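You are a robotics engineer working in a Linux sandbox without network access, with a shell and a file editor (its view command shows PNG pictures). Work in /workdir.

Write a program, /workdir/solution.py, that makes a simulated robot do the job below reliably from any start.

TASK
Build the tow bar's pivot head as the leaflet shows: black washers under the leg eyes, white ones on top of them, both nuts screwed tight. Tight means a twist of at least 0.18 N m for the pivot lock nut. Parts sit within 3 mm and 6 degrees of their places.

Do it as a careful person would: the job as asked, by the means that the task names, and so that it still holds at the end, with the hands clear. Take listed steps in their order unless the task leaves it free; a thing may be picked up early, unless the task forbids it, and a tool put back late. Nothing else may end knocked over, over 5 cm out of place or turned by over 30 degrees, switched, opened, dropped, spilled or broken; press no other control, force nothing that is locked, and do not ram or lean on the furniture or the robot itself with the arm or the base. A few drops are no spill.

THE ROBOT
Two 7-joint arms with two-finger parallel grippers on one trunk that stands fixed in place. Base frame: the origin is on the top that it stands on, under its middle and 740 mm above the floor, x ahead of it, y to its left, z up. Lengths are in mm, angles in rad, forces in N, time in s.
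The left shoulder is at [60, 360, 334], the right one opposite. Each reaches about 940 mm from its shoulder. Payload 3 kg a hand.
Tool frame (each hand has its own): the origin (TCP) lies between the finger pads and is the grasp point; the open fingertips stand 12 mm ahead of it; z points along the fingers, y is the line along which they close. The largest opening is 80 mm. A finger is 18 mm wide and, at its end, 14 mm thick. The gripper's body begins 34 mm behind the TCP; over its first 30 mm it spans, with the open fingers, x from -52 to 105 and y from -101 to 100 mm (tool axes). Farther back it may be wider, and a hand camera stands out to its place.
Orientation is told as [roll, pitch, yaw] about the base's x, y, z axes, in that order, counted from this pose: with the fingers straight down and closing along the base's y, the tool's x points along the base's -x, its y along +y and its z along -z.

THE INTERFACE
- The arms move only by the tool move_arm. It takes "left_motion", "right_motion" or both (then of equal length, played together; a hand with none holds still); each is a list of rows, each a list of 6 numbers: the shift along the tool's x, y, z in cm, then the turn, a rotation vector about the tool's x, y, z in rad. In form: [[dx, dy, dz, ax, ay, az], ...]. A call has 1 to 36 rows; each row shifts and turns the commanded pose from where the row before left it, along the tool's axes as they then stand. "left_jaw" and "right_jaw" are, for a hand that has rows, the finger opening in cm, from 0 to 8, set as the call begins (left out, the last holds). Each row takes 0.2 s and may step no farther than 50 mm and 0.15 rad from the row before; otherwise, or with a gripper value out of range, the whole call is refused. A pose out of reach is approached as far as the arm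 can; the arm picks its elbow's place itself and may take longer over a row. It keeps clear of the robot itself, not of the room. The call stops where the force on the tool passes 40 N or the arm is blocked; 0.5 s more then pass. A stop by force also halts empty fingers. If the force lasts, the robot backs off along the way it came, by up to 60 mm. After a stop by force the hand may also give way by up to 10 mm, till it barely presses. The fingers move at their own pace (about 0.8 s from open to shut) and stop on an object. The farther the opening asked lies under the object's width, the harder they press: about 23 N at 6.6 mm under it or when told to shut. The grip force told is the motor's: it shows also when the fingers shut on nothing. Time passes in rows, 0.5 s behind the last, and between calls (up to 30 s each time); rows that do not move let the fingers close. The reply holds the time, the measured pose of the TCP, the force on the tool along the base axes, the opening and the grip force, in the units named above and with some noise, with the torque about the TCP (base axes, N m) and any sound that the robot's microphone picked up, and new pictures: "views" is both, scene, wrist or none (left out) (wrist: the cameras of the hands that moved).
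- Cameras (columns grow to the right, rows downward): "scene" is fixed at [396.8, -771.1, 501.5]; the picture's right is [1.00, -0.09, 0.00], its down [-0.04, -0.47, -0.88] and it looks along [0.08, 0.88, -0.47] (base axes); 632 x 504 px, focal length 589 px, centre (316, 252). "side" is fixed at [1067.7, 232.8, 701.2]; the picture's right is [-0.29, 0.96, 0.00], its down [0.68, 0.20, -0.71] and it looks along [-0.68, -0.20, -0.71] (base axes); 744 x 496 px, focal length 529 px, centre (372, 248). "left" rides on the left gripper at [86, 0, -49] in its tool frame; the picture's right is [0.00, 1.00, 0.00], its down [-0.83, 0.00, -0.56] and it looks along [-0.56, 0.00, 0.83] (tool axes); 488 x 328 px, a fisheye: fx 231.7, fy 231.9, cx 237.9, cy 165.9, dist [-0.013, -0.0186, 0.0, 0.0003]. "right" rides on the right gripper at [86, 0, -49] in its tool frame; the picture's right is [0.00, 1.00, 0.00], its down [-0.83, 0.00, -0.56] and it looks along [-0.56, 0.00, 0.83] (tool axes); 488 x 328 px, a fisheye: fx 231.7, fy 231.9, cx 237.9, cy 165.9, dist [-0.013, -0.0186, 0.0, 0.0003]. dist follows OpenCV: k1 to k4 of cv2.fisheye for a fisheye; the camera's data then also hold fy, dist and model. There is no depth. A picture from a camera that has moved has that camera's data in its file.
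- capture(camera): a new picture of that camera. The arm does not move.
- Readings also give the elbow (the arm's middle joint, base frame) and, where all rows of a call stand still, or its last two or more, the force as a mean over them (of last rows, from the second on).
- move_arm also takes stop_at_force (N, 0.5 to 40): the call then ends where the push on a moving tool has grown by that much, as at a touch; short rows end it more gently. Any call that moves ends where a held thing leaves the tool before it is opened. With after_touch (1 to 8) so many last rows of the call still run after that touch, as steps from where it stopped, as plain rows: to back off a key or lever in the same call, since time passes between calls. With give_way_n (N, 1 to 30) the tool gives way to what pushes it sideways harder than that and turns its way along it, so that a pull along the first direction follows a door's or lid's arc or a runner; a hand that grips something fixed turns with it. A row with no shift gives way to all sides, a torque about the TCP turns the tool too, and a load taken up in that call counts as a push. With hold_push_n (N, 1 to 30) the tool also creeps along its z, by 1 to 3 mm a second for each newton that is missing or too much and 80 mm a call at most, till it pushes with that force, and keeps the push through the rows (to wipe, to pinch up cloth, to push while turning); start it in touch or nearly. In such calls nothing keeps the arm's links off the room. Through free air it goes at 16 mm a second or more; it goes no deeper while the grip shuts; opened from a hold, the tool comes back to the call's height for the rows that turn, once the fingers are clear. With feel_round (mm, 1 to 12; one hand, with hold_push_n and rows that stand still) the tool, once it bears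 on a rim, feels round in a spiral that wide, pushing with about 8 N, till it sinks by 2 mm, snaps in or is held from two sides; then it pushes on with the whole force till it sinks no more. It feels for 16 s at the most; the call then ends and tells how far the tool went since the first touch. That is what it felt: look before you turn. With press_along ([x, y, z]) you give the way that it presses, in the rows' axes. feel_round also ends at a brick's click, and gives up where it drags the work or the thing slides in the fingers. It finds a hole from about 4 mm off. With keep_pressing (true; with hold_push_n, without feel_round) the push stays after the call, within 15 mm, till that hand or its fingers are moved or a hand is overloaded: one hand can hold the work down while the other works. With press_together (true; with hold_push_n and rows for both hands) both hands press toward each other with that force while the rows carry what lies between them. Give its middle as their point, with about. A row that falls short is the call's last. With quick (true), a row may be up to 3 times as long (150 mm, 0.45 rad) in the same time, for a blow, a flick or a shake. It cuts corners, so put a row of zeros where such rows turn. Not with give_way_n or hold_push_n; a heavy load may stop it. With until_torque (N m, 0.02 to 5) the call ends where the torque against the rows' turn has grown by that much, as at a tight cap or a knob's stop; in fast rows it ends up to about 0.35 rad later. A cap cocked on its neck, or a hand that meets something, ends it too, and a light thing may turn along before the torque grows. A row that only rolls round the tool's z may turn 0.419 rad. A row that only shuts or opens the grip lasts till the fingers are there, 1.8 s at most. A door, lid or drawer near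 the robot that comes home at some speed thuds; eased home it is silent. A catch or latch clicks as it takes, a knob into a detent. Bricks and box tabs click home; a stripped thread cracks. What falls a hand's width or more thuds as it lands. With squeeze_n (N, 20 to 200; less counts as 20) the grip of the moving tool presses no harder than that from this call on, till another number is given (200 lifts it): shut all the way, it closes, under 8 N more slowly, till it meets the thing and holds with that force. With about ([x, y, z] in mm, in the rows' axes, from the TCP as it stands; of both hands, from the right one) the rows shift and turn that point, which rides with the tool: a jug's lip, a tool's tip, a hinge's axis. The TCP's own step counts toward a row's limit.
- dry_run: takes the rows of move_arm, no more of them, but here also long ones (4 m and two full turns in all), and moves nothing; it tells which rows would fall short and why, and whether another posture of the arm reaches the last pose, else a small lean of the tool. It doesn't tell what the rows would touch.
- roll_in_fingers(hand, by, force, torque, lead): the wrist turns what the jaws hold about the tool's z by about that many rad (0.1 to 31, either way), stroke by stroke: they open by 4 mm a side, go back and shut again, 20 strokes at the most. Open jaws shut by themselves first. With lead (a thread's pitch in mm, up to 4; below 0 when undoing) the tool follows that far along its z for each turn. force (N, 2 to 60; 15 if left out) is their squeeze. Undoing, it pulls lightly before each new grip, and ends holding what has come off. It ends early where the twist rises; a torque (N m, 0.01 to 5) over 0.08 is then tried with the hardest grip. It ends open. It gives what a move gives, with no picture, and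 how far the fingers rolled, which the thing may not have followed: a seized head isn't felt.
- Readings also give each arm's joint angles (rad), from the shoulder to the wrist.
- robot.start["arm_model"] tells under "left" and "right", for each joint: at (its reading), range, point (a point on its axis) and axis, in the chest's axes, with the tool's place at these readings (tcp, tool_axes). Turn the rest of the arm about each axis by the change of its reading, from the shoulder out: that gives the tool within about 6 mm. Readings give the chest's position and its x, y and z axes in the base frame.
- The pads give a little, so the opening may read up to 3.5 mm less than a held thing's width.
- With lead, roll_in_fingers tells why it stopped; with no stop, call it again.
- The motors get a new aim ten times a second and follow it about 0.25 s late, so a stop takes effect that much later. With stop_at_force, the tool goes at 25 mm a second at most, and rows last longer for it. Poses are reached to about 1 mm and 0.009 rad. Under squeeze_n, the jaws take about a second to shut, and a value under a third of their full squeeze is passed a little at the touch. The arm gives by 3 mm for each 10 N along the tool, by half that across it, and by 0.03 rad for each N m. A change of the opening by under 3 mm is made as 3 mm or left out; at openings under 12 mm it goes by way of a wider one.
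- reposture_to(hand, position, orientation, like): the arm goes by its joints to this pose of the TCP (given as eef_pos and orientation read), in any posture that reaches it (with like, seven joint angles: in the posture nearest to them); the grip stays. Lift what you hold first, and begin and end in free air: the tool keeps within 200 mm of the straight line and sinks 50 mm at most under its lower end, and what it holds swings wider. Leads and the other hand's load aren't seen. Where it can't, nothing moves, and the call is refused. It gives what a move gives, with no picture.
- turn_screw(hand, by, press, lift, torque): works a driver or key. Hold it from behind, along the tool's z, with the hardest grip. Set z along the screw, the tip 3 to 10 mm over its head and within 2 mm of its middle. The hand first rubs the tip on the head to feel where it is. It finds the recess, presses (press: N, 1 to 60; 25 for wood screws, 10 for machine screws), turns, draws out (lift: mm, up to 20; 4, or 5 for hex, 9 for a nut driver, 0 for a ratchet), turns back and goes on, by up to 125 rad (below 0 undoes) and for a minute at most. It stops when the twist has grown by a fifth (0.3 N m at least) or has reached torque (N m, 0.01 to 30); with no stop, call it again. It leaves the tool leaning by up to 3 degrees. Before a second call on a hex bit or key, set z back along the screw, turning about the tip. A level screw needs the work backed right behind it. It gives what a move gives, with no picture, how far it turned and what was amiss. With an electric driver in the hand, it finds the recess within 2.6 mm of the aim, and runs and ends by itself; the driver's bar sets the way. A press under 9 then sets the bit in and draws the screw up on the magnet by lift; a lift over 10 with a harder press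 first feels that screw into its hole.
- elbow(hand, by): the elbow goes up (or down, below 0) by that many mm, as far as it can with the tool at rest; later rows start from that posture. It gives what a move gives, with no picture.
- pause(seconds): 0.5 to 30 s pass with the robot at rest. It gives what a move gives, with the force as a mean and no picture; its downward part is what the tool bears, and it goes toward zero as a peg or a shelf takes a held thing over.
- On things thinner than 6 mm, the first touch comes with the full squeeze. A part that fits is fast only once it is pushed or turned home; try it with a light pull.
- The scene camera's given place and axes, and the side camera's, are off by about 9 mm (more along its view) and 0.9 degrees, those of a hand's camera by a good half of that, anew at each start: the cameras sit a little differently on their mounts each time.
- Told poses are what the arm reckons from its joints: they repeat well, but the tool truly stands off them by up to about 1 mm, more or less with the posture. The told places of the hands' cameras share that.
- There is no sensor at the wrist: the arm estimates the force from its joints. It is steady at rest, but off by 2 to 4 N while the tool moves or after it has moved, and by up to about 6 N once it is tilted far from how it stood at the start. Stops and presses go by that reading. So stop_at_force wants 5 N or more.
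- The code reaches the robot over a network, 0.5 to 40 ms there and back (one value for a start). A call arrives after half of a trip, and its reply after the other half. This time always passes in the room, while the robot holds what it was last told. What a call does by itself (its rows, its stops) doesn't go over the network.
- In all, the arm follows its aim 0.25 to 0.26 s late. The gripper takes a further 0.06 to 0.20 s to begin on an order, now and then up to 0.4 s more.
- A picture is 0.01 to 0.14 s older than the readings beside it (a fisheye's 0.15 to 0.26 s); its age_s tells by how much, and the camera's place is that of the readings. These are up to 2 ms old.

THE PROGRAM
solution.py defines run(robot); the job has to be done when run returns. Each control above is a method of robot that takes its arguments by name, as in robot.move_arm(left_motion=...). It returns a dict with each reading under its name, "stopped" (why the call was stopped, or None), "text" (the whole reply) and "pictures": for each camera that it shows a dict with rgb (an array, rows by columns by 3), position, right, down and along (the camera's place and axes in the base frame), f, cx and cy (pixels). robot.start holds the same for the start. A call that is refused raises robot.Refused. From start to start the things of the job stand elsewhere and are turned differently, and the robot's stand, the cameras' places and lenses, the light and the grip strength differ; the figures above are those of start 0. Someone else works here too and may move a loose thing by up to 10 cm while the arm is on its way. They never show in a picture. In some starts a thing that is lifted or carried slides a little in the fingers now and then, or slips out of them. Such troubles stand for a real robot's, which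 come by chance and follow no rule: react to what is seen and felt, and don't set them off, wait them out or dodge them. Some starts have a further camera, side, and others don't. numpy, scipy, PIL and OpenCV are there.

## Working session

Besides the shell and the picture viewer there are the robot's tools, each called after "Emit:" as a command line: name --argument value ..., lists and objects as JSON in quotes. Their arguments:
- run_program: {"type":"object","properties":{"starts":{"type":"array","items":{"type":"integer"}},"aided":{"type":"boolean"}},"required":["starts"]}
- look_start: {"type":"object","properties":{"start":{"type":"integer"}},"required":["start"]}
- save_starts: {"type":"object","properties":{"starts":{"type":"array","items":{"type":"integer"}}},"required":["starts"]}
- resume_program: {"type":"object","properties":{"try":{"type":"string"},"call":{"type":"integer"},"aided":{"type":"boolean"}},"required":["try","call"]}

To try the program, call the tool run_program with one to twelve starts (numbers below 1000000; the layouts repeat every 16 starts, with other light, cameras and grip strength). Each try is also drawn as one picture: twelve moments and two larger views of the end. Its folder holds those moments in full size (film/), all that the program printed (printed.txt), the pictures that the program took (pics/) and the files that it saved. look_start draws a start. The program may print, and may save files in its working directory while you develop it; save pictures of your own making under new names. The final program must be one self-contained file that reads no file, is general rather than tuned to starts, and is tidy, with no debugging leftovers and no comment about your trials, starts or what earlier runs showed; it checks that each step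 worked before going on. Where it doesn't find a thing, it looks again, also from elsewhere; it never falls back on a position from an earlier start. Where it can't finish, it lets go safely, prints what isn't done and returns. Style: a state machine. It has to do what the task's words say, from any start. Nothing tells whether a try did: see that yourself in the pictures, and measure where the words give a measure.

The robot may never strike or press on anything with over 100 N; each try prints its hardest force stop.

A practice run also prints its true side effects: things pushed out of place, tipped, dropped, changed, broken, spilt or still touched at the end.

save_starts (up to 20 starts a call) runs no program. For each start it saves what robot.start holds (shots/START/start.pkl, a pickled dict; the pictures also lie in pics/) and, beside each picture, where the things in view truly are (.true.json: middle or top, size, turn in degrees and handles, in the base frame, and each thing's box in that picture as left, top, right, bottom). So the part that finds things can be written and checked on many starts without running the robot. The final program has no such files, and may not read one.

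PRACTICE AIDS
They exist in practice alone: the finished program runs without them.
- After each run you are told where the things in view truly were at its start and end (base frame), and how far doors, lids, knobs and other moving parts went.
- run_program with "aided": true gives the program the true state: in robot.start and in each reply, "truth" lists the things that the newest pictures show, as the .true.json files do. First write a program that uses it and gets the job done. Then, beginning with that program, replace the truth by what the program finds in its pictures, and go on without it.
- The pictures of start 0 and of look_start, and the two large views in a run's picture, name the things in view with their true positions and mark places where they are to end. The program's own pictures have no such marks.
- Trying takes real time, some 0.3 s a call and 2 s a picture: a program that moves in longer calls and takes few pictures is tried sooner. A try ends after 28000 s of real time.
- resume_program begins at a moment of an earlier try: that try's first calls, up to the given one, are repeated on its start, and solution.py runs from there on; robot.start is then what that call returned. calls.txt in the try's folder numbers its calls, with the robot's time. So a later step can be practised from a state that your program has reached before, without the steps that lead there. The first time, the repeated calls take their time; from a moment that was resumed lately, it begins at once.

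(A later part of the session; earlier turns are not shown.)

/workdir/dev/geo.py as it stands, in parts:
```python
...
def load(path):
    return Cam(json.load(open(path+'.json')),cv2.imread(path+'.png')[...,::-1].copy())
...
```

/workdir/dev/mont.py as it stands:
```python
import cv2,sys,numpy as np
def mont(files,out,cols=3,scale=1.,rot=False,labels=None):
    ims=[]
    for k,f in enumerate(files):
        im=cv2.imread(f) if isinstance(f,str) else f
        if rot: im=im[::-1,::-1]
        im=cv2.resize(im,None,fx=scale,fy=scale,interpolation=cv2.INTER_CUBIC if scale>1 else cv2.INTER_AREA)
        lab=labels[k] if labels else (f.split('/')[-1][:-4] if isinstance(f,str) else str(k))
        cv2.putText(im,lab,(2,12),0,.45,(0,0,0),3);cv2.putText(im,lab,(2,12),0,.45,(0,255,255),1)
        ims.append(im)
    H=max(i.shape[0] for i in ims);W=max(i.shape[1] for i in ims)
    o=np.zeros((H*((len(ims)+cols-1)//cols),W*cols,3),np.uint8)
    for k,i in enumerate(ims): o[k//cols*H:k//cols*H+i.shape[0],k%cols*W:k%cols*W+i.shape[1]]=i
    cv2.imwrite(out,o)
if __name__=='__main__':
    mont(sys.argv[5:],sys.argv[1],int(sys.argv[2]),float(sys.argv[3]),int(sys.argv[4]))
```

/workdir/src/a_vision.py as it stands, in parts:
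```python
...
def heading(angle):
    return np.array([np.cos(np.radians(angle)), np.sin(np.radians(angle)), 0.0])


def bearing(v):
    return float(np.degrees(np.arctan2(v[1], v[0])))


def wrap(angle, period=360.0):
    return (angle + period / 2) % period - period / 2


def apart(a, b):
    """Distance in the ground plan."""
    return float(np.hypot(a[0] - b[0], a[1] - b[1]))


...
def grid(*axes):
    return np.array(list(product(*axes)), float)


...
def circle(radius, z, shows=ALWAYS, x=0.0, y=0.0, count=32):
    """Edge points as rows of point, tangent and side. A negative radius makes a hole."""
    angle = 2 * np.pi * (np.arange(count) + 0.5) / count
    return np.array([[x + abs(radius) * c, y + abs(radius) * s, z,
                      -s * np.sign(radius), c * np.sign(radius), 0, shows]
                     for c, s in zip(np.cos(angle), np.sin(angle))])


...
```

```bash
cd /workdir; cat dev/mlib.py; cat dev/g1.py; cat dev/data.py
```

```text
import numpy as np, cv2, pickle, time
from dataclasses import dataclass, replace
from scipy.spatial.transform import Rotation
FINGERS_DOWN=np.diag([-1.,1.,-1.])
def heading(deg): return np.array([np.cos(np.radians(deg)),np.sin(np.radians(deg)),0.])
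def bearing(v): return float(np.degrees(np.arctan2(v[1],v[0])))
def wrap(a,period=360.): return (a+period/2)%period-period/2
@dataclass(frozen=True)
class Pose:
    p: np.ndarray
    yaw: float
    lean: float=0.
    @property
    def R(self): return Rotation.from_euler('ZY',[self.yaw,-self.lean],degrees=True).as_matrix()@FINGERS_DOWN
    def at(self,z): return replace(self,p=np.array([self.p[0],self.p[1],z]))
    def moved(self,d): return replace(self,p=self.p+d)
class Arm:
    def __init__(s,robot,side):
        s.robot,s.side=robot,side; s.reply=robot.start; s.log=[]
        s.aim=(s.p,s.R); s.pose=Pose(s.p,bearing(-s.R[:,0]))
    def read(s,k): return s.reply[f'{s.side}_{k}']
    @property
    def p(s): return np.array(s.read('eef_pos'),float)
    @property
    def R(s): return Rotation.from_euler('xyz',s.read('orientation')).as_matrix()@FINGERS_DOWN
    def rows(s,path,step=45.,turn=8.):
        rows=[]; p,R=s.aim; a=replace(s.pose,p=p)
        for b in path:
            n=int(max(1,np.ceil(np.linalg.norm(b.p-a.p)/step),np.ceil(np.hypot(b.yaw-a.yaw,b.lean-a.lean)/turn)))
            for t in np.arange(1,n+1)/n:
                q=Pose(a.p+t*(b.p-a.p),a.yaw+t*(b.yaw-a.yaw),a.lean+t*(b.lean-a.lean)); Q=q.R
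                rows.append([*map(float,R.T@(q.p-p)/10),*map(float,Rotation.from_matrix(R.T@Q).as_rotvec())]); p,R=q.p,Q
            a=b
        return rows
    def resync(s):
        R=s.R; yaw=s.pose.yaw+wrap(bearing(R[:,1])-90-s.pose.yaw)
        s.aim=(s.p,R); s.pose=Pose(s.p,yaw,float(np.degrees(np.arcsin(R[:,2]@heading(yaw)))))
    def move(s,*path,jaw=None,step=45.,turn=7.5,rest=0,look=False,**kw):
        rows=s.rows(path,step,turn)+[[0.]*6]*rest
        if jaw is not None: kw[s.side+'_jaw']=jaw/10
        while rows:
            part,rows=rows[:36],rows[36:]
            s.reply=s.robot.move_arm(**{s.side+'_motion':part},**kw,**({'views':'wrist'} if look and not rows else {}))
            if s.reply['stopped']: break
        if path: s.pose=path[-1]; s.aim=(s.pose.p,s.pose.R)
        ok=not s.reply['stopped'] and np.linalg.norm(s.p-s.aim[0])<1.6 and Rotation.from_matrix(s.R.T@s.aim[1]).magnitude()<.02
        if not ok or 'hold_push_n' in kw: s.resync()
        return ok
    def yaws(s,xy):
        az=bearing(np.array(xy[:2])-(60,360 if s.side=='left' else -360))
        return (az-199,az+109) if s.side=='left' else (az-109,az+199)
    def joints(s,q):
        m=s.robot.start['arm_model'][s.side]; p=np.array(m['tcp'],float); R=np.array(m['tool_axes']).T
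        for i in range(6,-1,-1):
            T=Rotation.from_rotvec(np.array(m['axis'][i])*(q[i]-m['at'][i])).as_matrix(); a=np.array(m['point'][i])
            p=a+T@(p-a); R=T@R
        o=Rotation.from_matrix(R@FINGERS_DOWN).as_euler('xyz')
        s.reply=s.robot.reposture_to(hand=s.side,position=[float(v) for v in p+s.robot.start['chest position']],orientation=[float(v) for v in o],like=[float(v) for v in q])
        s.resync()
    def shot(s,tag):
        s.log.append(dict(tag=tag,pic=s.reply['pictures'][s.side],p=s.p,R=s.R,truth=s.reply.get('truth')))
def view(target,yaw,height,angle):
    "pose whose camera is height above target and sees it angle off the vertical"
    return Pose(np.array(target,float)+heading(yaw)*(86-height*np.tan(np.radians(angle)))+[0,0,height-49],yaw)
def run(robot):
    L=Arm(robot,'left'); Rr=Arm(robot,'right'); T=robot.start['truth']
    if isinstance(T,dict): T=T['things']
    def go(tag,pose):
        z=max(pose.p[2],L.pose.p[2],110)
        ok=L.move(L.pose.at(z),pose.at(z),pose,rest=2,look=True)
        if not ok: print('short',tag,np.round(pose.p),round(pose.yaw),np.round(L.p-pose.p),L.reply['stopped'])
        L.shot(tag)
    def near(yaws,xy):
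        lo,hi=L.yaws(xy); c=[y+k for y in yaws for k in(-360,0,360) if lo<=y+k<=hi]
        return min(c,key=lambda y:abs(y-L.pose.yaw))
    try:
        Rr.joints([.45,-.2,-np.pi/2-.45,1.7,0,1.4,0])
        for u,v,yw in((580,-160,-45),(300,-110,-45),(30,-130,-45),(25,-290,-45),(200,-420,-135),(150,-330,-225),(380,-400,-215)):
            c=heading(45)*u+heading(135)*v
            go('survey',view(c,yw,290,0))
        y=[t for t in T if 'bar yoke' in t['name']][0]; ya=y['yaw']; c=np.array(y['centre'][:2]+[30.])-heading(ya+90)*25
        for d,h,a in((-180,200,22),(-180,135,30),(-90,200,38),(-90,140,28),(0,200,22),(0,135,30)):
            go('cal',view(c,ya+d,h,a))
        seen=set()
        T=sorted(T,key=lambda t:-t['centre'][0]-t['centre'][1])
        for t in T:
            n=t['name']
            if any(k in n for k in('tray','bar yoke','plug','leaflet')) or (n in seen and 'bolt washer' not in n): continue
            seen.add(n); c=np.array(t['centre'],float); c[2]=t['foot_top_z'][1]
            yaw=near([-45,135],c)
            if np.hypot(c[0]-60,c[1]+360)<260: yaw=near([min(bearing(c-[60,-360,0]),50)+180],c); a=(40,46)
            elif np.hypot(c[0]-60,c[1]-360)>720: a=(30,40)
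            else: a=(16,34)
            go(n,view(c,yaw,160,a[0])); go(n,view(c,yaw,115,a[1]))
        L.move(L.pose.at(200))
    finally: pickle.dump(L.log,open('log.pkl','wb'))
import sys; sys.path.insert(0,'/workdir/dev'); sys.path.insert(0,'/workdir')
import pickle,glob,json,numpy as np,cv2
from mont import mont
def log(s): return pickle.load(open(glob.glob(f'/workdir/runs/01[34]_start{s}/log.pkl')[0],'rb'))
def truth(s):
    T={}
    for f in glob.glob(f'/workdir/shots/{s}/pics/*.true.json'):
        for t in json.load(open(f))['things']: T[(t['name'],tuple(t['centre']))]=t
    return list(T.values())
def yoke_truth(s):
    y=[t for t in truth(s) if 'bar yoke' in t['name']][0]; a=np.radians(y['yaw'])
    return np.array(y['centre'][:2])-66.5*np.array([-np.sin(a),np.cos(a)]),y['yaw']
def overlay(V,pic,edges,place,size=260,half=None):
    P,T,_,sh=V.set_out(edges,place,pic); uv=pic.project(P); c=(uv.max(0)+uv.min(0))/2; half=half or (uv.max(0)-uv.min(0)).max()*.65; k=size/2/half
    g=(np.arange(size)-size/2+.5)/k; im=V.sample(pic.rgb,np.stack(np.meshgrid(c[0]+g,c[1]+g),-1),cv2.INTER_CUBIC)
    im=np.ascontiguousarray(np.clip(im*110/pic.bench[1],0,255).astype(np.uint8)[...,::-1])
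    q,n,ok=pic.edges_near(P,T,1.5); e=np.abs(((uv-q)*n).sum(1))
    for a,o,s,ee in zip(uv,ok,sh,e):
        if s: cv2.circle(im,tuple(int(x) for x in (a-c)*k+size/2),1,(0,255,0) if o and ee<.6 else (0,0,255),-1)
    return im[::-1,::-1].copy()
```

```bash
cd /workdir; cat tmp/ba.py; echo ------; cat tmp/det.py; echo ------; cat tmp/close.py; echo -----; cat tmp/misc.py; echo ----; cat tmp/tab.py; cat dev/mont.py
```

```text
import sys; sys.path.insert(0,'dev')
from data import *; from v0 import *
D=dict(W=78.3,zt=10.5,y0=-32.3,y1=21.9,y2=68.2,zb=0,Wb=78,y0b=-32,y1b=22,y2b=68,rb=6.44,rp=3.9,zp=31.7,bw=25,by0=48.4,by1=164.8,bz=48.5,lw=20.1,ly0=92.8,ly1=107.2,lz=51.4,bbw=25,bb1=165)
K=list(D)
def shape(p):
    def outline(W,y0,y1,y2): return [(-32,y2),(-W,y1),(-W,y0),(W,y0),(W,y1),(32,y2)]
    return np.vstack([circle(p['rb'],73,-46,n=24),circle(p['rb'],73,46,n=24),circle(p['rp'],p['zp'],n=12),
      lines(outline(p['W'],p['y0'],p['y1'],p['y2']),p['zt'],1),lines(outline(p['Wb'],p['y0b'],p['y1b'],p['y2b']),p['zb'],-1),
      lines(box(p['bw'],p['by0'],p['by1']),p['bz'],1),lines(box(p['lw'],p['ly0'],p['ly1']),p['lz'],0,8)])
out={};dims=[]
for s in range(16):
    L=log(s); pics=[Picture(l['pic']) for l in L if l['tag']=='cal']; sv=[Picture(l['pic']) for l in L if l['tag']=='survey']
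    xy,ya=yoke_truth(s); E=shape(D)
    sv=[p for p in sv if p.shows(p.project(np.array([[*xy,0.]]))).all() and np.linalg.norm(p.p[:2]-xy)<260]
    def sc(ps): return lambda v:[placed(E,v,p.mounted(v[6:])) for p in ps]
    v=np.r_[xy,0,ya,0,0,np.zeros(6)]; g=v.copy(); sp=[5,5,0,2,0,0,6,6,6,.6,.6,.6]
    v,q=refine(sc(sv+pics[::2]),g,sp,(14,14,10,8,6))
    v,q=refine(sc(sv+pics),g,sp,(8,6,4,3,2,1.5,1.5),v)
    al=sv+pics; n=len(al); m=len(K)
    def sc2(v):
        E=shape(dict(zip(K,v[12:12+m]))); o=[]
        for j,p in enumerate(al):
            w=v[:6].copy(); w[:3]+=v[12+m+3*j:15+m+3*j]; o.append(placed(E,w,p.mounted(v[6:12])))
        return o
    g2=np.r_[v,[D[k] for k in K],np.zeros(3*n)]; sp2=np.r_[sp,[0 if k=='zb' else 3 for k in K],np.full(3*n,.25)]
    v2,q2=refine(sc2,g2,sp2,(2,1.5,1.5))
    print(s,n,np.round(v[:2]-xy,1),round(v[3]-ya,2),np.round(v[6:],2),round(q,2),round(q2,2),np.round(v2[12+m:].reshape(-1,3).std(0),2),np.round(v2[6:9]-v[6:9],1))
    out[s]=v; dims.append(v2[12:12+m])
pickle.dump(out,open('tmp/cal.pkl','wb'))
print({k:(round(a,2),round(b,2)) for k,a,b in zip(K,np.median(dims,0).tolist(),np.std(dims,0).tolist())})
------
import sys,time; sys.path.insert(0,'dev'); sys.path.insert(0,'src')
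from data import *; from a_vision import *
cal=pickle.load(open('tmp/cal.pkl','rb'))
KS={'tow bar yoke':(YOKE,0),'leg bumper':(BUMPER,4),'pivot bushing':(BUSHING,4),'black thrust washer':(BLACK,13),'white thrust washer':(WHITE,13),'leg eye':(LEG,4),'pivot bolt washer':(WASHER,0),'pivot lock nut':(NUT,4),'yoke top plate':(PLATE,13)}
def bench_of(L):
    px=np.concatenate([l['pic']['rgb'][10:150:4,100:380:4].reshape(-1,3) for l in L if l['tag']=='survey']).astype(float)+1
    r=np.log(px[:,0]/px[:,1]); b=np.log(px[:,2]/px[:,1]); return np.median(px[(r>.08)&(r<.4)&(b<-.15)&(b>-.6)],0)
def places(s,n):
    o=[]
    for t in truth(s):
        if t['name']==n:
            c=np.array(t['centre'],float); c[2]=t['foot_top_z'][0]
            c+=heading(t['yaw']+90)*{'leg eye':34.3,'tow bar yoke':-66.5}.get(n,0); o.append(np.r_[c,t['yaw'],t['tilt'],0])
    return o
if __name__=='__main__':
  for n,(K,lev) in KS.items():
    if len(sys.argv)>1 and not any(a in n for a in sys.argv[1:]): continue
    good=[];bad=[];t0=time.time()
    for s in range(16):
        L=log(s); be=bench_of(L); C=[]
        for l in L:
            if l['tag']!='survey': continue
            pic=Picture(l['pic'],cal[s][6:]*(K is not YOKE),be)
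            for m in blobs(pic,K,lev,1 if K is YOKE else 5): C.append(settle(pic,K,m))
        P=places(s,n); tol=25 if K is YOKE else 12
        for p in P:
            c=[c for c in C if apart(c[0],p)<tol and (not K.period or abs(wrap(c[0][3]-p[3],K.period))<5)]
            b=max(c,key=lambda c:c[1]*c[2]) if c else (p*0,0,0); good.append((round(b[1]*b[2],2),round(b[1],2),round(b[2],2),s,len(c)))
        bad+=[(round(c[1]*c[2],2),round(c[1],2),round(c[2],2),s,np.round(c[0][:4]).astype(int).tolist()) for c in C if all(apart(c[0],p)>tol+10 or (K.period and abs(wrap(c[0][3]-p[3],K.period))>5) for p in P)]
    print(n,round((time.time()-t0)/16,2),'median',np.median([g[0] for g in good]),'\n  worst true',sorted(good)[:5],'\n  best false',len(bad),sorted(bad)[::-1][:4])
------
import sys; sys.path.insert(0,'tmp'); A=sys.argv[1:]; sys.argv=['x']
from det import *
for n,(K,lev) in KS.items():
    if K is YOKE or (A and not any(a in n for a in A)): continue
    R=[]
    for s in range(16):
        L=log(s); be=bench_of(L); I=[i for i,l in enumerate(L) if l['tag']==n][::2]
        for i in I:
            pics=[Picture(l['pic'],cal[s][6:],be) for l in L[i:i+2]]
            def ang(p): d=unit(p[:3]-pics[0].p)@pics[0].R; return np.hypot(3*d[0],d[1]+.2)
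            t=min(places(s,n),key=ang); M=[]
            for p in pics:
                B=blobs(p,K,lev,12); M.append(min(B,key=lambda m:apart(m,t)) if len(B) else t[:3]+99)
            if max(apart(m,t) for m in M)>30: print('  lost',s,np.round(t),np.round(M)); continue
            pl,sh,c=settle(pics[0],K,M[0]); z1=pl[2]-t[2]
            pl,sh=fit(pics,K,pl,[5,5,8,4 if K.period else 0,0,0],(6,4,3,2,1.5)); c=match(pics,K,pl)
            if K is WASHER and (sh<.85 or t[4]>5):
                p2,s2=fit_leaning(pics,K,crossing(pics,[m+K.height*UP for m in M])); print('  lean',s,t[4],'flat',round(sh,2),round(c,2),'tilted',round(s2,2),round(match(pics,K,p2),2),np.round(point_of(p2,[0,0,1.5]),1),np.round(t[:2]),round(tilt_of(p2)),round(bearing(axes_of(p2)[:,2])))
            if t[4]<5: R.append(np.r_[pl[:3]-t[:3],wrap(pl[3]-t[3],K.period) if K.period else 0,z1,sh,c])
    R=np.array(R); print(n,len(R),'mean',R.mean(0).round(2),'sd',R.std(0).round(2),'min',R[:,5:].min(0).round(2))
-----
import sys; sys.path.insert(0,'tmp'); A=sys.argv[1:]; sys.argv=['x']
from det import *
for s in range(16):
    L=log(s); be=bench_of(L); i=[i for i,l in enumerate(L) if 'nut' in l['tag']][0]
    pics=[Picture(l['pic'],cal[s][6:],be) for l in L[i:i+2]]; t=max(places(s,'pivot lock nut'),key=lambda p:p[0])
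    pl,sh=fit(pics,NUT,t,[2,2,2,0,0,0]); t0=time.time()
    lf=find_leaflet([Picture(l['pic'],cal[s][6:],be) for l in L if l['tag'] in('survey','cal')],cal[s][:6])
    print(s,round(sh,2),round(match(pics,NUT,pl),2),round(wrap(flats_of_nut(pics,pl)-45,60),1),[round(wrap(flats_of_nut([p],pl)-45,60)) for p in pics],lf and (lf[0].round(),round(bearing(lf[1])),lf[2]),round(time.time()-t0,1))
----
import json,glob,pickle,numpy as np
for i in range(16):
    th={}
    for f in glob.glob(f'shots/{i}/pics/*.true.json'):
        for t in json.load(open(f))['things']:
            th[(t['name'],tuple(t['centre']))]=t
    s=pickle.load(open(f'shots/{i}/start.pkl','rb'))
    print('== ',i,s['left_eef_pos'],s['right_eef_pos'],s['chest position'],[ (c,round(p['f'])) for c,p in s['pictures'].items()], s['pictures']['scene']['position'])
    out={}
    for k in sorted(th):
        t=th[k]; out.setdefault(k[0],[]).append(f"({int(t['centre'][0])},{int(t['centre'][1])},{int(t['centre'][2])}|{int(t['yaw'])}"+(f" T{t['tilt']}" if t['tilt'] else '')+')')
    print('  '+'; '.join(k.split()[-2][:3]+k.split()[-1][:4]+k[0]+''.join(v) for k,v in out.items()))
import cv2,sys,numpy as np
def mont(files,out,cols=3,scale=1.,rot=False,labels=None):
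    ims=[]
    for k,f in enumerate(files):
        im=cv2.imread(f) if isinstance(f,str) else f
        if rot: im=im[::-1,::-1]
        im=cv2.resize(im,None,fx=scale,fy=scale,interpolation=cv2.INTER_CUBIC if scale>1 else cv2.INTER_AREA)
        lab=labels[k] if labels else (f.split('/')[-1][:-4] if isinstance(f,str) else str(k))
        cv2.putText(im,lab,(2,12),0,.45,(0,0,0),3);cv2.putText(im,lab,(2,12),0,.45,(0,255,255),1)
        ims.append(im)
    H=max(i.shape[0] for i in ims);W=max(i.shape[1] for i in ims)
    o=np.zeros((H*((len(ims)+cols-1)//cols),W*cols,3),np.uint8)
    for k,i in enumerate(ims): o[k//cols*H:k//cols*H+i.shape[0],k%cols*W:k%cols*W+i.shape[1]]=i
    cv2.imwrite(out,o)
if __name__=='__main__':
    mont(sys.argv[5:],sys.argv[1],int(sys.argv[2]),float(sys.argv[3]),int(sys.argv[4]))
```

View /workdir/start0/pics/000_side.png

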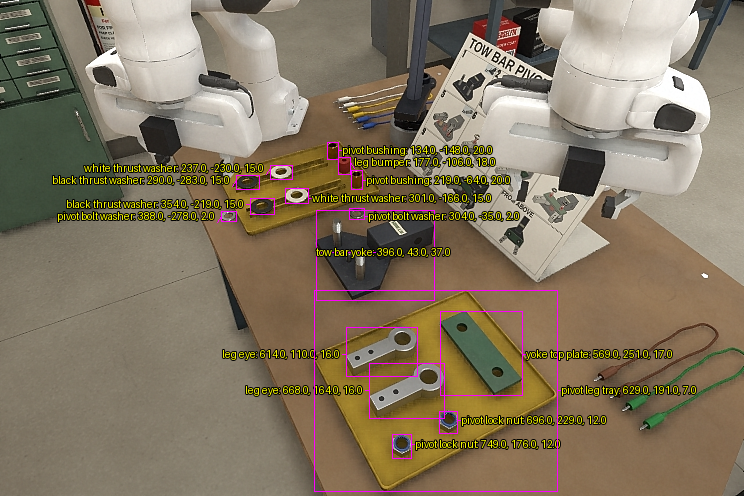

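View /workdir/start0/pics/000_scene.png

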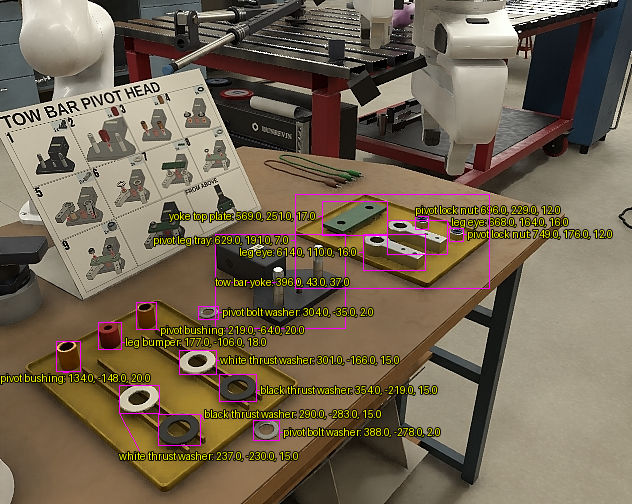

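```bash
cd /workdir; python3 tmp/tab.py | grep -v '^==' | sed 's/; /\n/g' | grep -E 'bolwash|baryoke' | paste - - | cat -n; python3 tmp/tab.py | head -2; cat dev/e4.py | head -80; ls runs/006_start0/pics | head -80
```

```text
     1	bolwashp(304,-35,2|-50)(388,-278,2|96)	baryoket(396,43,37|45)
     2	bolwashp(90,-173,10|-5 T40)(492,-138,2|-130)	baryoket(392,6,37|42)
     3	bolwashp(380,-301,10|-160 T41)(465,-145,2|-162)	baryoket(411,9,37|47)
     4	bolwashp(332,-101,9|-36 T31)(360,-316,2|-1)	baryoket(396,18,37|40)
     5	bolwashp(360,-107,2|167)(587,-78,2|-159)	baryoket(406,15,37|45)
     6	bolwashp(250,-153,6|-17)(459,-199,2|-39)	baryoket(350,-12,37|44)
     7	bolwashp(142,-276,2|73)(231,68,2|-83)	baryoket(374,8,37|48)
     8	bolwashp(337,-122,12|111 T28)(529,-148,2|38)	baryoket(386,12,37|51)
     9	bolwashp(47,-156,2|-36)(235,86,2|166)	baryoket(389,14,37|48)
    10	bolwashp(410,-200,2|82)(493,-175,2|-87)	baryoket(339,-24,37|44)
    11	bolwashp(207,34,2|-114)(216,-352,6|-171)	baryoket(350,-18,37|43)
    12	bolwashp(293,-368,2|-64)(506,-114,2|6)	baryoket(401,21,37|39)
    13	bolwashp(195,-379,2|-44)(209,39,2|-80)	baryoket(396,-1,37|61)
    14	bolwashp(245,-391,2|150)(269,81,2|-136)	baryoket(406,30,37|44)
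    15	bolwashp(71,-120,2|-63)(453,-149,2|-83)	baryoket(396,43,37|45)
    16	bolwashp(239,-394,2|160)(463,-145,2|140)	baryoket(396,43,37|45)
==  0 [586.9, 298.3, 344.7] [593.6, -160.0, 297.5] [0.0, -0.0, 334.1] [('scene', 589), ('right', 232), ('left', 232), ('side', 529)] [ 396.8 -771.1  501.5]
  thrwashb(290,-283,15|45)(354,-219,15|45); legbumpl(177,-106,18|45); legeyel(614,110,16|45)(668,164,16|45); bolwashp(304,-35,2|-50)(388,-278,2|96); pivbushp(134,-148,20|45)(219,-64,20|45); legtrayp(629,191,7|45); locnutp(696,229,12|45)(749,176,12|45); baryoket(396,43,37|45); thrwashw(237,-230,15|45)(301,-166,15|45); topplaty(569,251,17|45)
def truth(x,name):
    r=x.r.capture(camera='side')
    print('   TRUTH',[(t['centre'],t['yaw'],t['tilt']) for t in r['truth'] if name in t['name']],[(t['centre'],t['yaw']) for t in r['truth'] if 'bar yoke' in t['name']])
def fine(x,h,p,R):
    p=np.array(p,float); a=p.copy()
    for k in range(5):
        x.go(h,a,R,say=False); e=(x.pose(h)[0]-p)*[1,1,0]
        if np.linalg.norm(e)<.35: break
        a=a-e*.8
    print('   fine',k,np.round(e,2)); return a
def pick(x,h,xy,z,yaw,w):
    x.go(h,[*xy,120],down(yaw),jaw=w+16,say=False)
    x.go(h,[*xy,z+15],down(yaw),say=False)
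    x.go(h,[*xy,z],down(yaw),step=3,stop_at_force=8)
    x.go(h,[*xy,z],down(yaw),jaw=0,pad=3)
    x.go(h,[*xy,z+15],down(yaw),step=5,say=False)
    x.go(h,[*xy,125],down(yaw))
def put(x,h,xy,zs,zend,yaw,w,rel=True):
    R=down(yaw)
    x.go(h,[*xy,125],R,say=False)
    x.go(h,[*xy,zs[0]+5],R,say=False)
    a=fine(x,h,[*xy,zs[0]+4],R); x.shot(h,'above')
    x.go(h,[a[0],a[1],zend],R,step=2,stop_at_force=6)
    if x.last['stopped'] and x.pose(h)[0][2]>zend+3:
        x.shot(h,'stuck')
        x.last=x.r.move_arm(**{h+'_motion':[[0]*6]*3},hold_push_n=8,feel_round=3); print('   FEEL',x.last['time'],x.last['stopped'],x.pose(h)[0],[l for l in x.last['text'].split('\n') if not l.startswith(('left_','right_','chest','time','truth'))])
        x.cmd[h]=(x.pose(h)[0],R)
        a=x.cmd[h][0]
        x.go(h,[a[0],a[1],zend],R,step=2,stop_at_force=6)
    if not rel: return
    x.go(h,x.cmd[h][0],R,jaw=w+8,pad=2); x.shot(h,'released')
    x.go(h,[*xy,125],R,say=False)
def run(robot):
    x=X(robot)
    ex=np.array([1,1])/2**.5; ey=np.array([-1,1])/2**.5
    try:
        x.go('left',[500,560,380],down(0),say=False)
        O=np.array([442.8,-4.2]);h='right'
        print('bumper');pick(x,h,(177.05,-105.85),35,45,26); put(x,h,O,[32+31],41,45,26); truth(x,'bumper')
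        for s,p in((1,(219.3,-63.8)),(-1,(134.26,-148.2))):
            print('bush');pick(x,h,p,37,45,24); put(x,h,O+s*46*ex,[73+33],42,45,24); truth(x,'bush')
        for s,p in((1,(353.5,-219.5)),(-1,(290,-283))):
            print('black');pick(x,h,p,22,135,46); put(x,h,O+s*46*ex,[41+9],42,45,46); truth(x,'black')
        x.go('right',[450,-450,350],down(0),say=False)
        O=np.array([442.4,-4.6]);h='left'
        for s,p in((1,(667.5,163.5)),(-1,(614,110))):
            a=np.radians(-45+18*s); d=np.array([np.cos(a),np.sin(a)])
            print('leg');pick(x,h,p,28,-45,25); put(x,h,O+s*46*ex+34.3*d,[41+24],36,-45+18*s,25); truth(x,'leg eye')
        x.go('left',[500,560,380],down(0),say=False)
        O=np.array([442.8,-4.2]);h='right'
        for s,p in((1,(300.7,-166.5)),(-1,(237,-230))):
            print('white');pick(x,h,p,23.5,135,46); put(x,h,O+s*46*ex,[45+9],46,45,46); truth(x,'white')
        x.go('right',[450,-450,350],down(0),say=False)
        O=np.array([442.4,-4.6]);h='left'
        print('plate');pick(x,h,(568.85,250.3),25,45,50); put(x,h,O,[73+12],50,45,50); truth(x,'plate')
        x.go('left',[500,560,380],down(0),say=False)
        O=np.array([442.8,-4.2]);h='right'
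        for s,p in((1,(304,-35)),(-1,(387.5,-278.4))):
            print('washer');pick(x,h,p,11,135 if s>0 else 135,30) if s<0 else pick(x,h,p,11,45,30); put(x,h,O+s*46*ex,[73+13],60,45,30); truth(x,'bolt washer')
        x.go('right',[450,-450,350],down(0),say=False)
        O=np.array([442.4,-4.6]);h='left'
        print('nut');pick(x,h,(695.5,229),21,-45,24); put(x,h,O+46*ex,[73+17],80,-45,24,False); truth(x,'nut')
    finally: x.save()
000_left.json
000_left.png
000_right.json
000_right.png
000_scene.json
000_scene.png
000_side.json
000_side.png
018_right.json
018_right.png
022_right.json
022_right.png
024_side.json
024_side.png
037_right.json
037_right.png
041_right.json
041_right.png
043_side.json
043_side.png
060_right.json
060_right.png
063_right.json
063_right.png
068_right.json
068_right.png
070_side.json
070_side.png
086_right.json
086_right.png
090_right.json
090_right.png
092_side.json
092_side.png
109_right.json
109_right.png
111_right.json
111_right.png
116_right.json
116_right.png
118_side.json
118_side.png
135_left.json
135_left.png
137_left.json
137_left.png
142_left.json
142_left.png
144_side.json
144_side.png
159_left.json
159_left.png
163_left.json
163_left.png
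165_side.json
165_side.png
182_right.json
182_right.png
184_right.json
184_right.png
189_right.json
189_right.png
191_side.json
191_side.png
206_right.json
206_right.png
210_right.json
210_right.png
212_side.json
212_side.png
226_left.json
226_left.png
228_left.json
228_left.png
233_left.json
233_left.png
235_side.json
235_side.png
251_right.json
251_right.png
```

```bash
cd /workdir; P=runs/006_start0/pics; python3 dev/mont.py tmp/a.png 3 0.9 1 $P/018_right.png $P/037_right.png $P/086_right.png $P/135_left.png $P/182_right.png $P/226_left.png $P/251_right.png $(ls $P/*_left.png | tail -1) $(ls $P/*_right.png | tail -1); grep -v TRUTH runs/006_start0/printed.txt | tail -30 | cut -c1-220
```

```text
t255.6 left go [568.8 250.3  25. ] err [-5.5  0.4  0.8] rot [ 0.001 -0.006  0.025] F [1.8, -0.6, -0.4] T [0.02, 0.3, 0.03] w 65.8 g 0.1 stop 
t257.2 left go [568.8 250.3  25. ] err [-5.5  0.1  1.3] rot [ 0.002 -0.008  0.022] F [2.1, -0.3, -0.6] T [-0.17, 0.03, 0.01] w 49.8 g 22.7 stop 
t259.3 left go [568.8 250.3 125. ] err [-6.1  0.2  0.7] rot [ 0.    -0.007  0.023] F [-0.4, -2.2, -6.1] T [0.19, -0.04, 0.05] w 49.8 g 22.7 stop 
   fine 2 [ 0.2 -0.1 -0. ]
t268.8 left go [441.8  -2.4  50. ] err [ 1.  -2.5  5.5] rot [ 0.004 -0.008  0.023] F [0.3, -1.7, -4.7] T [0.08, 0.18, -0.04] w 49.8 g 22.7 stop stopped in row 20 (left hand): the force on the tool changed
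   FEEL 286.0 None [442.3  -5.7  50.4] ["left joints allow a turn about the tool's z of: [5.934, -1.222]", 'the left tool went since the first touch: [-0.3, -0.5, -3.3]', 'stops so far: 3, the hardest at 40 N']
t286.7 left go [442.3  -5.7  50. ] err [0.6 0.3 0.5] rot [ 0.035 -0.002  0.009] F [-0.1, -1.6, 3.1] T [0.23, 0.08, 0.11] w 49.8 g 22.4 stop 
t288.9 left go [442.3  -5.7  50. ] err [-0.2  0.7  0.6] rot [0.04  0.    0.009] F [-0.2, -0.6, -0.9] T [0.11, 0.06, 0.01] w 57.8 g 0.1 stop 
washer
t298.9 right go [304. -35.  11.] err [ 22.4 -45.   13.1] rot [-0.01   0.017  0.61 ] F [0.0, 0.5, 1.5] T [-0.1, 0.09, 0.08] w 45.8 g 0.3 stop stopped in row 4 (right hand): the force on the tool changed
t299.8 right go [304. -35.  11.] err [ 22.4 -44.9  12. ] rot [-0.007  0.022  0.609] F [0.7, -0.1, -1.1] T [0.01, 0.13, 0.05] w 31.6 g 0.2 stop stopped in row 2 (right hand): the force on the tool passed 
t301.7 right go [304. -35. 125.] err [ 23.6 -43.6   0.5] rot [-0.007  0.022  0.609] F [0.8, 1.0, -0.4] T [-0.03, 0.12, 0.14] w 33.7 g 0.0 stop 
   fine 4 [ 2.37 -6.33 -0.  ]
t311.9 right go [483.4 -33.7  60. ] err [-8.5 57.7  3.7] rot [-0.006  0.016  0.608] F [1.1, -1.1, 3.5] T [0.05, 0.1, -0.03] w 33.7 g 0.0 stop stopped in row 16 (right hand): the force on the tool change
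   FEEL 329.1 None [474.2  23.1  57.9] ["right joints allow a turn about the tool's z of: [3.491, -2.618]", 'the right tool went since the first touch: [-0.1, -0.5, -5.0]', 'stops so far: 4, the hardest at 40 N']
t330.3 right go [474.2  23.1  60. ] err [ 0.2 -0.2 -0.4] rot [0.018 0.04  0.652] F [-0.9, 1.4, 2.7] T [-0.19, -0.28, -0.01] w 33.7 g 0.0 stop stopped in row 2 (right hand): the force on the tool changed
t331.5 right go [474.2  23.1  59.6] err [-0.6  0.3 -0.2] rot [0.017 0.039 0.652] F [-0.9, 1.7, 2.7] T [-0.25, -0.24, 0.02] w 37.9 g 0.2 stop 
washer
t338.2 right go [ 387.5 -278.4   11. ] err [197.6   9.8  -7. ] rot [0.018 0.047 0.653] F [1.1, 1.2, -1.2] T [-0.16, 0.1, -0.02] w 46.1 g 0.1 stop 
t340.1 right go [ 387.5 -278.4   11. ] err [197.6   9.8  -7. ] rot [0.018 0.047 0.653] F [1.1, 1.3, -1.3] T [-0.17, 0.09, -0.01] w 0.0 g 17.9 stop 
t342.4 right go [ 387.5 -278.4  125. ] err [202.9   9.5  -6.8] rot [0.018 0.047 0.653] F [0.9, 1.1, -0.8] T [-0.21, 0.05, -0.02] w 0.0 g 17.9 stop 
   fine 4 [-3.67  6.43  0.  ]
t353.8 right go [391.2  17.   60. ] err [ 20.3 -48.8   1.5] rot [0.02  0.046 0.654] F [0.7, 0.3, -1.0] T [-0.06, 0.06, 0.07] w 0.0 g 18.1 stop 
t355.4 right go [391.2  17.   60. ] err [ 20.4 -48.8   1.6] rot [0.02  0.046 0.654] F [0.7, 0.3, -1.0] T [-0.06, 0.08, 0.07] w 37.9 g 0.2 stop 
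nut
t365.9 left go [695.5 229.   21. ] err [-1.   3.1  6.3] rot [ 0.033 -0.003  0.005] F [-0.1, -1.0, -0.5] T [0.15, 0.14, -0.02] w 39.8 g 0.0 stop 
t367.5 left go [695.5 229.   21. ] err [-0.7  2.9  5.3] rot [ 0.033 -0.003  0.005] F [-0.3, -0.7, -0.3] T [0.09, 0.05, -0.11] w 23.1 g 23.3 stop 
t369.8 left go [695.5 229.  125. ] err [-1.1 -0.3  5.3] rot [ 0.035 -0.002  0.005] F [-0.2, -0.4, -0.8] T [0.0, 0.0, 0.02] w 23.1 g 22.8 stop 
   fine 4 [ 0.67  0.27 -0.  ]
t378.4 left go [474.6  28.4  80. ] err [ 0.2 -0.3 -2.6] rot [ 0.033 -0.003  0.005] F [1.1, -1.1, -0.6] T [-0.02, 0.08, -0.08] w 23.1 g 23.5 stop 
```

View /workdir/tmp/a.png

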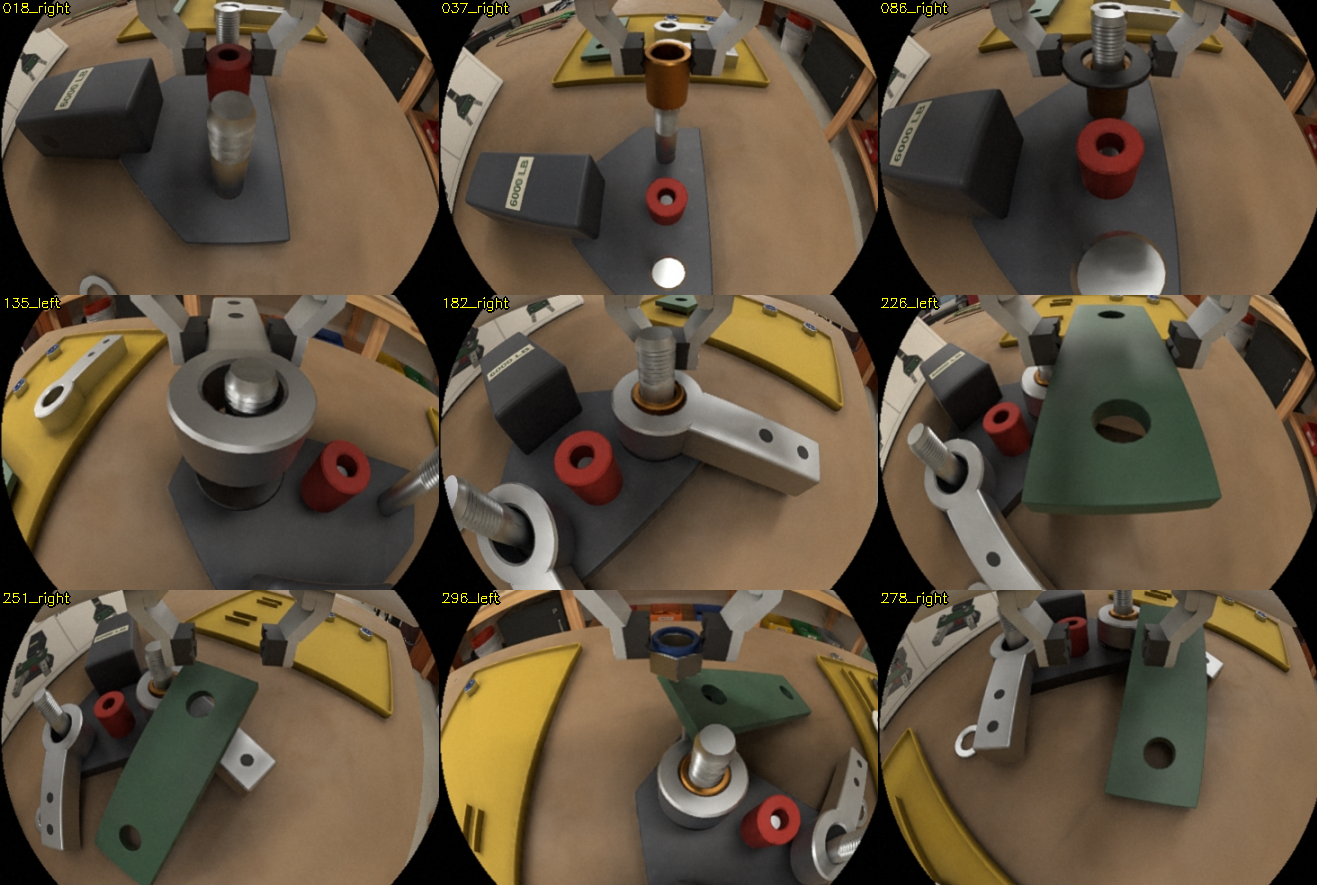

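```bash
cd /workdir; cat > src/b_arm.py <<'EOF'


# ---------------------------------------------------------------------------------------------
# Moving
# ---------------------------------------------------------------------------------------------

FINGERS_DOWN = np.diag([-1.0, 1.0, -1.0])
TIP = 12.5                           # the fingertips' lead on the TCP
LENS = np.array([-86.0, 0.0, 49.0])  # the camera, in the hand's frame
SHOULDER, OTHER_SHOULDER, MAST = (60, 360), (60, -360), (0, 0)
REACH = 790.0
PARKED = (0.45, -0.2, -2.02, 1.7, 0.0, 1.4, 0.0)  # joints of the idle arm, turned off the bench


@dataclass(frozen=True)
class Pose:
    """A pose of the hand, whose x points away from its camera. A lean below 0 lifts the camera."""
    p: np.ndarray
    yaw: float
    lean: float = 0.0

    @cached_property
    def axes(self):
        return Rotation.from_euler("ZY", [self.yaw, -self.lean], degrees=True).as_matrix()

    def moved(self, shift):
        return replace(self, p=self.p + shift)

    def at(self, z):
        return self.moved((z - self.p[2]) * UP)

    def back(self, distance):
        return self.moved(distance * self.axes[:, 2])


def between(path, step, turn):
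    """Poses along a path, after its first one, no more than step and turn apart."""
    for a, b in zip(path, path[1:]):
        shift, yaw, lean = b.p - a.p, b.yaw - a.yaw, b.lean - a.lean
        count = int(np.ceil(max(np.linalg.norm(shift) / step, np.hypot(yaw, lean) / turn)))
        for t in np.arange(1, count + 1) / max(count, 1):
            yield Pose(a.p + t * shift, a.yaw + t * yaw, a.lean + t * lean)


def view(target, yaw, height, angle):
    """The pose whose camera stands height above the target and sees it angle off the vertical."""
    camera = target + height * (UP - np.tan(np.radians(angle)) * heading(yaw))
    return Pose(camera - Pose(camera, yaw).axes @ LENS, yaw)


def easy_yaw(point):
    """The yaw in the middle of the wrist's range when the hand is over this point."""
    return bearing(point[:2] - SHOULDER) - 45


def wound(pose):
    """The same pose, its yaw counted as the wrist has to turn to it."""
    middle = easy_yaw(pose.p)
    return replace(pose, yaw=middle + wrap(pose.yaw - middle))


def within_reach(pose):
    return apart(pose.p, SHOULDER) < REACH and abs(pose.yaw - easy_yaw(pose.p)) < 152


class Arm:
    """The left arm, which does all the work."""

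    def __init__(self, robot):
        self.robot, self.reply = robot, robot.start
        self.take_stock()

    @property
    def p(self):
        return np.array(self.reply["left_eef_pos"], float)

    @property
    def axes(self):
        return Rotation.from_euler("xyz", self.reply["left_orientation"]).as_matrix()

    @property
    def width(self):
        return self.reply["left_gripper_width"]

    @property
    def shot(self):
        return self.reply["pictures"]["left"]

    def take_stock(self):
        """Counts further rows from where the hand is, as the robot does after a stop."""
        yaw = bearing(self.axes[:, 1]) - 90
        lean = float(np.degrees(np.arcsin(-self.axes[:, 2] @ heading(yaw))))
        self.pose, self.aimed_axes = wound(Pose(self.p, yaw, lean)), self.axes

    def rows(self, path, step, turn):
        rows, p, tool = [], self.pose.p, self.aimed_axes @ FINGERS_DOWN
        for pose in between([self.pose, *path], step, turn):
            then = pose.axes @ FINGERS_DOWN
            turning = Rotation.from_matrix(tool.T @ then).as_rotvec()
            rows.append(np.append((pose.p - p) @ tool / 10, turning).tolist())
            p, tool = pose.p, then
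        return rows

    def can_go(self, path):
        rows = self.rows(path, 250, 45)
        return not rows or "fall short" not in self.robot.dry_run(left_motion=rows)["text"]

    def move(self, *path, step=40, rest=1, jaw=None, look=False, **controls):
        """Goes along the path and tells whether it got to the end."""
        rows = self.rows(path, step, 6)
        if rows:
            self.pose, self.aimed_axes = path[-1], path[-1].axes
        rows += [[0.0] * 6] * (2 if look else rest)
        if jaw is not None:
            controls["left_jaw"] = min(jaw, 80) / 10
        while rows:
            part, rows = rows[:36], rows[36:]
            views = "wrist" if look and not rows else "none"
            self.reply = self.robot.move_arm(left_motion=part, views=views, **controls)
            if self.reply["stopped"]:
                break
        twist = Rotation.from_matrix(self.axes.T @ self.aimed_axes).magnitude()
        arrived = (not self.reply["stopped"] and twist < 0.04
                   and np.linalg.norm(self.p - self.pose.p) < 3.5)
        if not arrived or "hold_push_n" in controls:
            if not self.reply["stopped"]: note("SHORT", self.p - self.pose.p, twist, controls)  #D
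            self.take_stock()
        return arrived

    def home_in(self, pose):
        """Goes to a pose close by and takes out what the arm misses it by sideways."""
        for _ in range(5):
            if not self.move(pose if _ == 0 else self.pose.moved(miss), step=8, rest=2):
                return False
            miss = (pose.p - self.p) * (1, 1, 0)
            if np.linalg.norm(miss) < 0.25:
                break
        return True

    def lower(self, distance, along=UP, step=1.5):
        """Goes down gently, by that distance or till it touches; tells whether it touched."""
        self.move(self.pose.moved(-distance * along), step=step, stop_at_force=6)
        return bool(self.reply["stopped"])

    def set_jaws(self, opening, look=False):
        self.move(rest=4, jaw=opening)
        if look:
            self.move(look=True)

    def feel_for_hole(self, radius):
        self.move(rest=3, hold_push_n=8, feel_round=radius)

    def screw(self, turn, lead, torque):
        self.reply = self.robot.roll_in_fingers(hand="left", by=turn, force=20, torque=torque, lead=lead)
        self.take_stock()

    def park_other(self):
        model = self.robot.start["arm_model"]["right"]
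        p, tool = np.array(model["tcp"], float), np.array(model["tool_axes"]).T
        for joint in reversed(range(7)):
            turn = Rotation.from_rotvec(np.array(model["axis"][joint])
                                        * (PARKED[joint] - model["at"][joint])).as_matrix()
            p, tool = model["point"][joint] + turn @ (p - model["point"][joint]), turn @ tool
        self.reply = self.robot.reposture_to(
            hand="right", position=(p + self.robot.start["chest position"]).tolist(),
            orientation=Rotation.from_matrix(tool @ FINGERS_DOWN).as_euler("xyz").tolist(),
            like=list(PARKED))


# ---------------------------------------------------------------------------------------------
# Keeping clear
# ---------------------------------------------------------------------------------------------

HAND_BOXES = [[(-32, -101, 34), (32, 101, 120)],    # body
              [(0, -30, 45), (52, 30, 120)],        # box on its front
              [(-105, -22, 34), (0, 22, 90)],       # camera
              [(-62, -62, 120), (62, 62, 300)]]     # wrist


def hand_boxes(opening):
    """The hand as boxes in its own frame, each given by two corners."""
    half = opening / 2
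    return np.array([*HAND_BOXES,
                     [(-9, -half - 14, -TIP), (9, half + 14, 5)],
                     [(-11, -half - 28, 5), (11, half + 28, 34)]], float)


def spaced(low, high, step=10):
    return np.linspace(low, high, int(np.ceil((high - low) / step)) + 1)


def column(middle, radius, low, high):
    return np.vstack([circle(radius, z, x=middle[0], y=middle[1])[:, :3] for z in spaced(low, high, 20)])


def leaflet_points(foot, back, half):
    across, up = np.cross(back, UP), 0.45 * back + 0.89 * UP
    return foot + grid(spaced(-half, half, 20), spaced(0, 320, 20)) @ [across, up]


ROBOT_POINTS = np.vstack([column(MAST, 60, 0, 140), column(MAST, 25, 140, 400),
                          column(OTHER_SHOULDER, 75, 0, 400)])
YOKE_POINTS = np.vstack([grid(spaced(-25, 25), spaced(49, 165), [51]),
                         grid(spaced(-78, 78), spaced(-32, 22), [12]),
                         column((-BOLT_X, 0), 8, 33, BOLT_TOP), column((BOLT_X, 0), 8, 33, BOLT_TOP)])


def clearance(pose, boxes, points):
    """The least distance between boxes that ride with the hand and points of the room."""
    local = (points - pose.p) @ pose.axes
    gaps = np.maximum(np.maximum(boxes[:, :1] - local, local - boxes[:, 1:]), 0)
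    return float(np.sqrt((gaps ** 2).sum(axis=-1).min()))
EOF
python3 - <<'EOF'
import pickle
s=pickle.load(open('/workdir/shots/0/start.pkl','rb')); print([k for k in s]); print(s['pictures']['left'].keys())
EOF
grep -n "dry_run" -r dev/*.py | head -5; tail -3 runs/013_start1/calls.txt | cut -c1-250; cat runs/013_start1/pics/$(ls runs/013_start1/pics | grep left.json | tail -1)
```

```text
['stopped', 'text', 'time', 'left_eef_pos', 'left_orientation', 'left_contact_force', 'left_torque', 'left_gripper_width', 'left_grip_force', 'left_joint angles', 'left_elbow', 'right_eef_pos', 'right_orientation', 'right_contact_force', 'right_torque', 'right_gripper_width', 'right_grip_force', 'right_joint angles', 'right_elbow', 'chest position', 'chest axes', 'pictures', 'arm_model']
dict_keys(['position', 'right', 'down', 'along', 'f', 'cx', 'cy', 'fy', 'dist', 'model', 'age_s', 'rgb'])
dev/e2.py:28:        print(robot.dry_run(left_motion=x.rows('left',[150,-270,150],down(-80),step=400,turn=2))['text'])
dev/e5.py:26:                r=robot.dry_run(**{h+'_motion':seq(h,[(None,-45*s),((*p,160),yaw),((*p,13),yaw)])})
30 71.2 s move_arm
31 72.7 s move_arm
32 73.8 s move_arm
{"position": [110.6, -46.9, 139.3], "right": [0.9879, -0.155, -0.0031], "down": [-0.1265, -0.8178, 0.5615], "along": [-0.0895, -0.5543, -0.8275], "f": 231.7, "cx": 237.9, "cy": 165.9, "fy": 231.9, "dist": [-0.013, -0.0186, 0.0, 0.0003], "model": "fisheye", "age_s": 0.245}
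```

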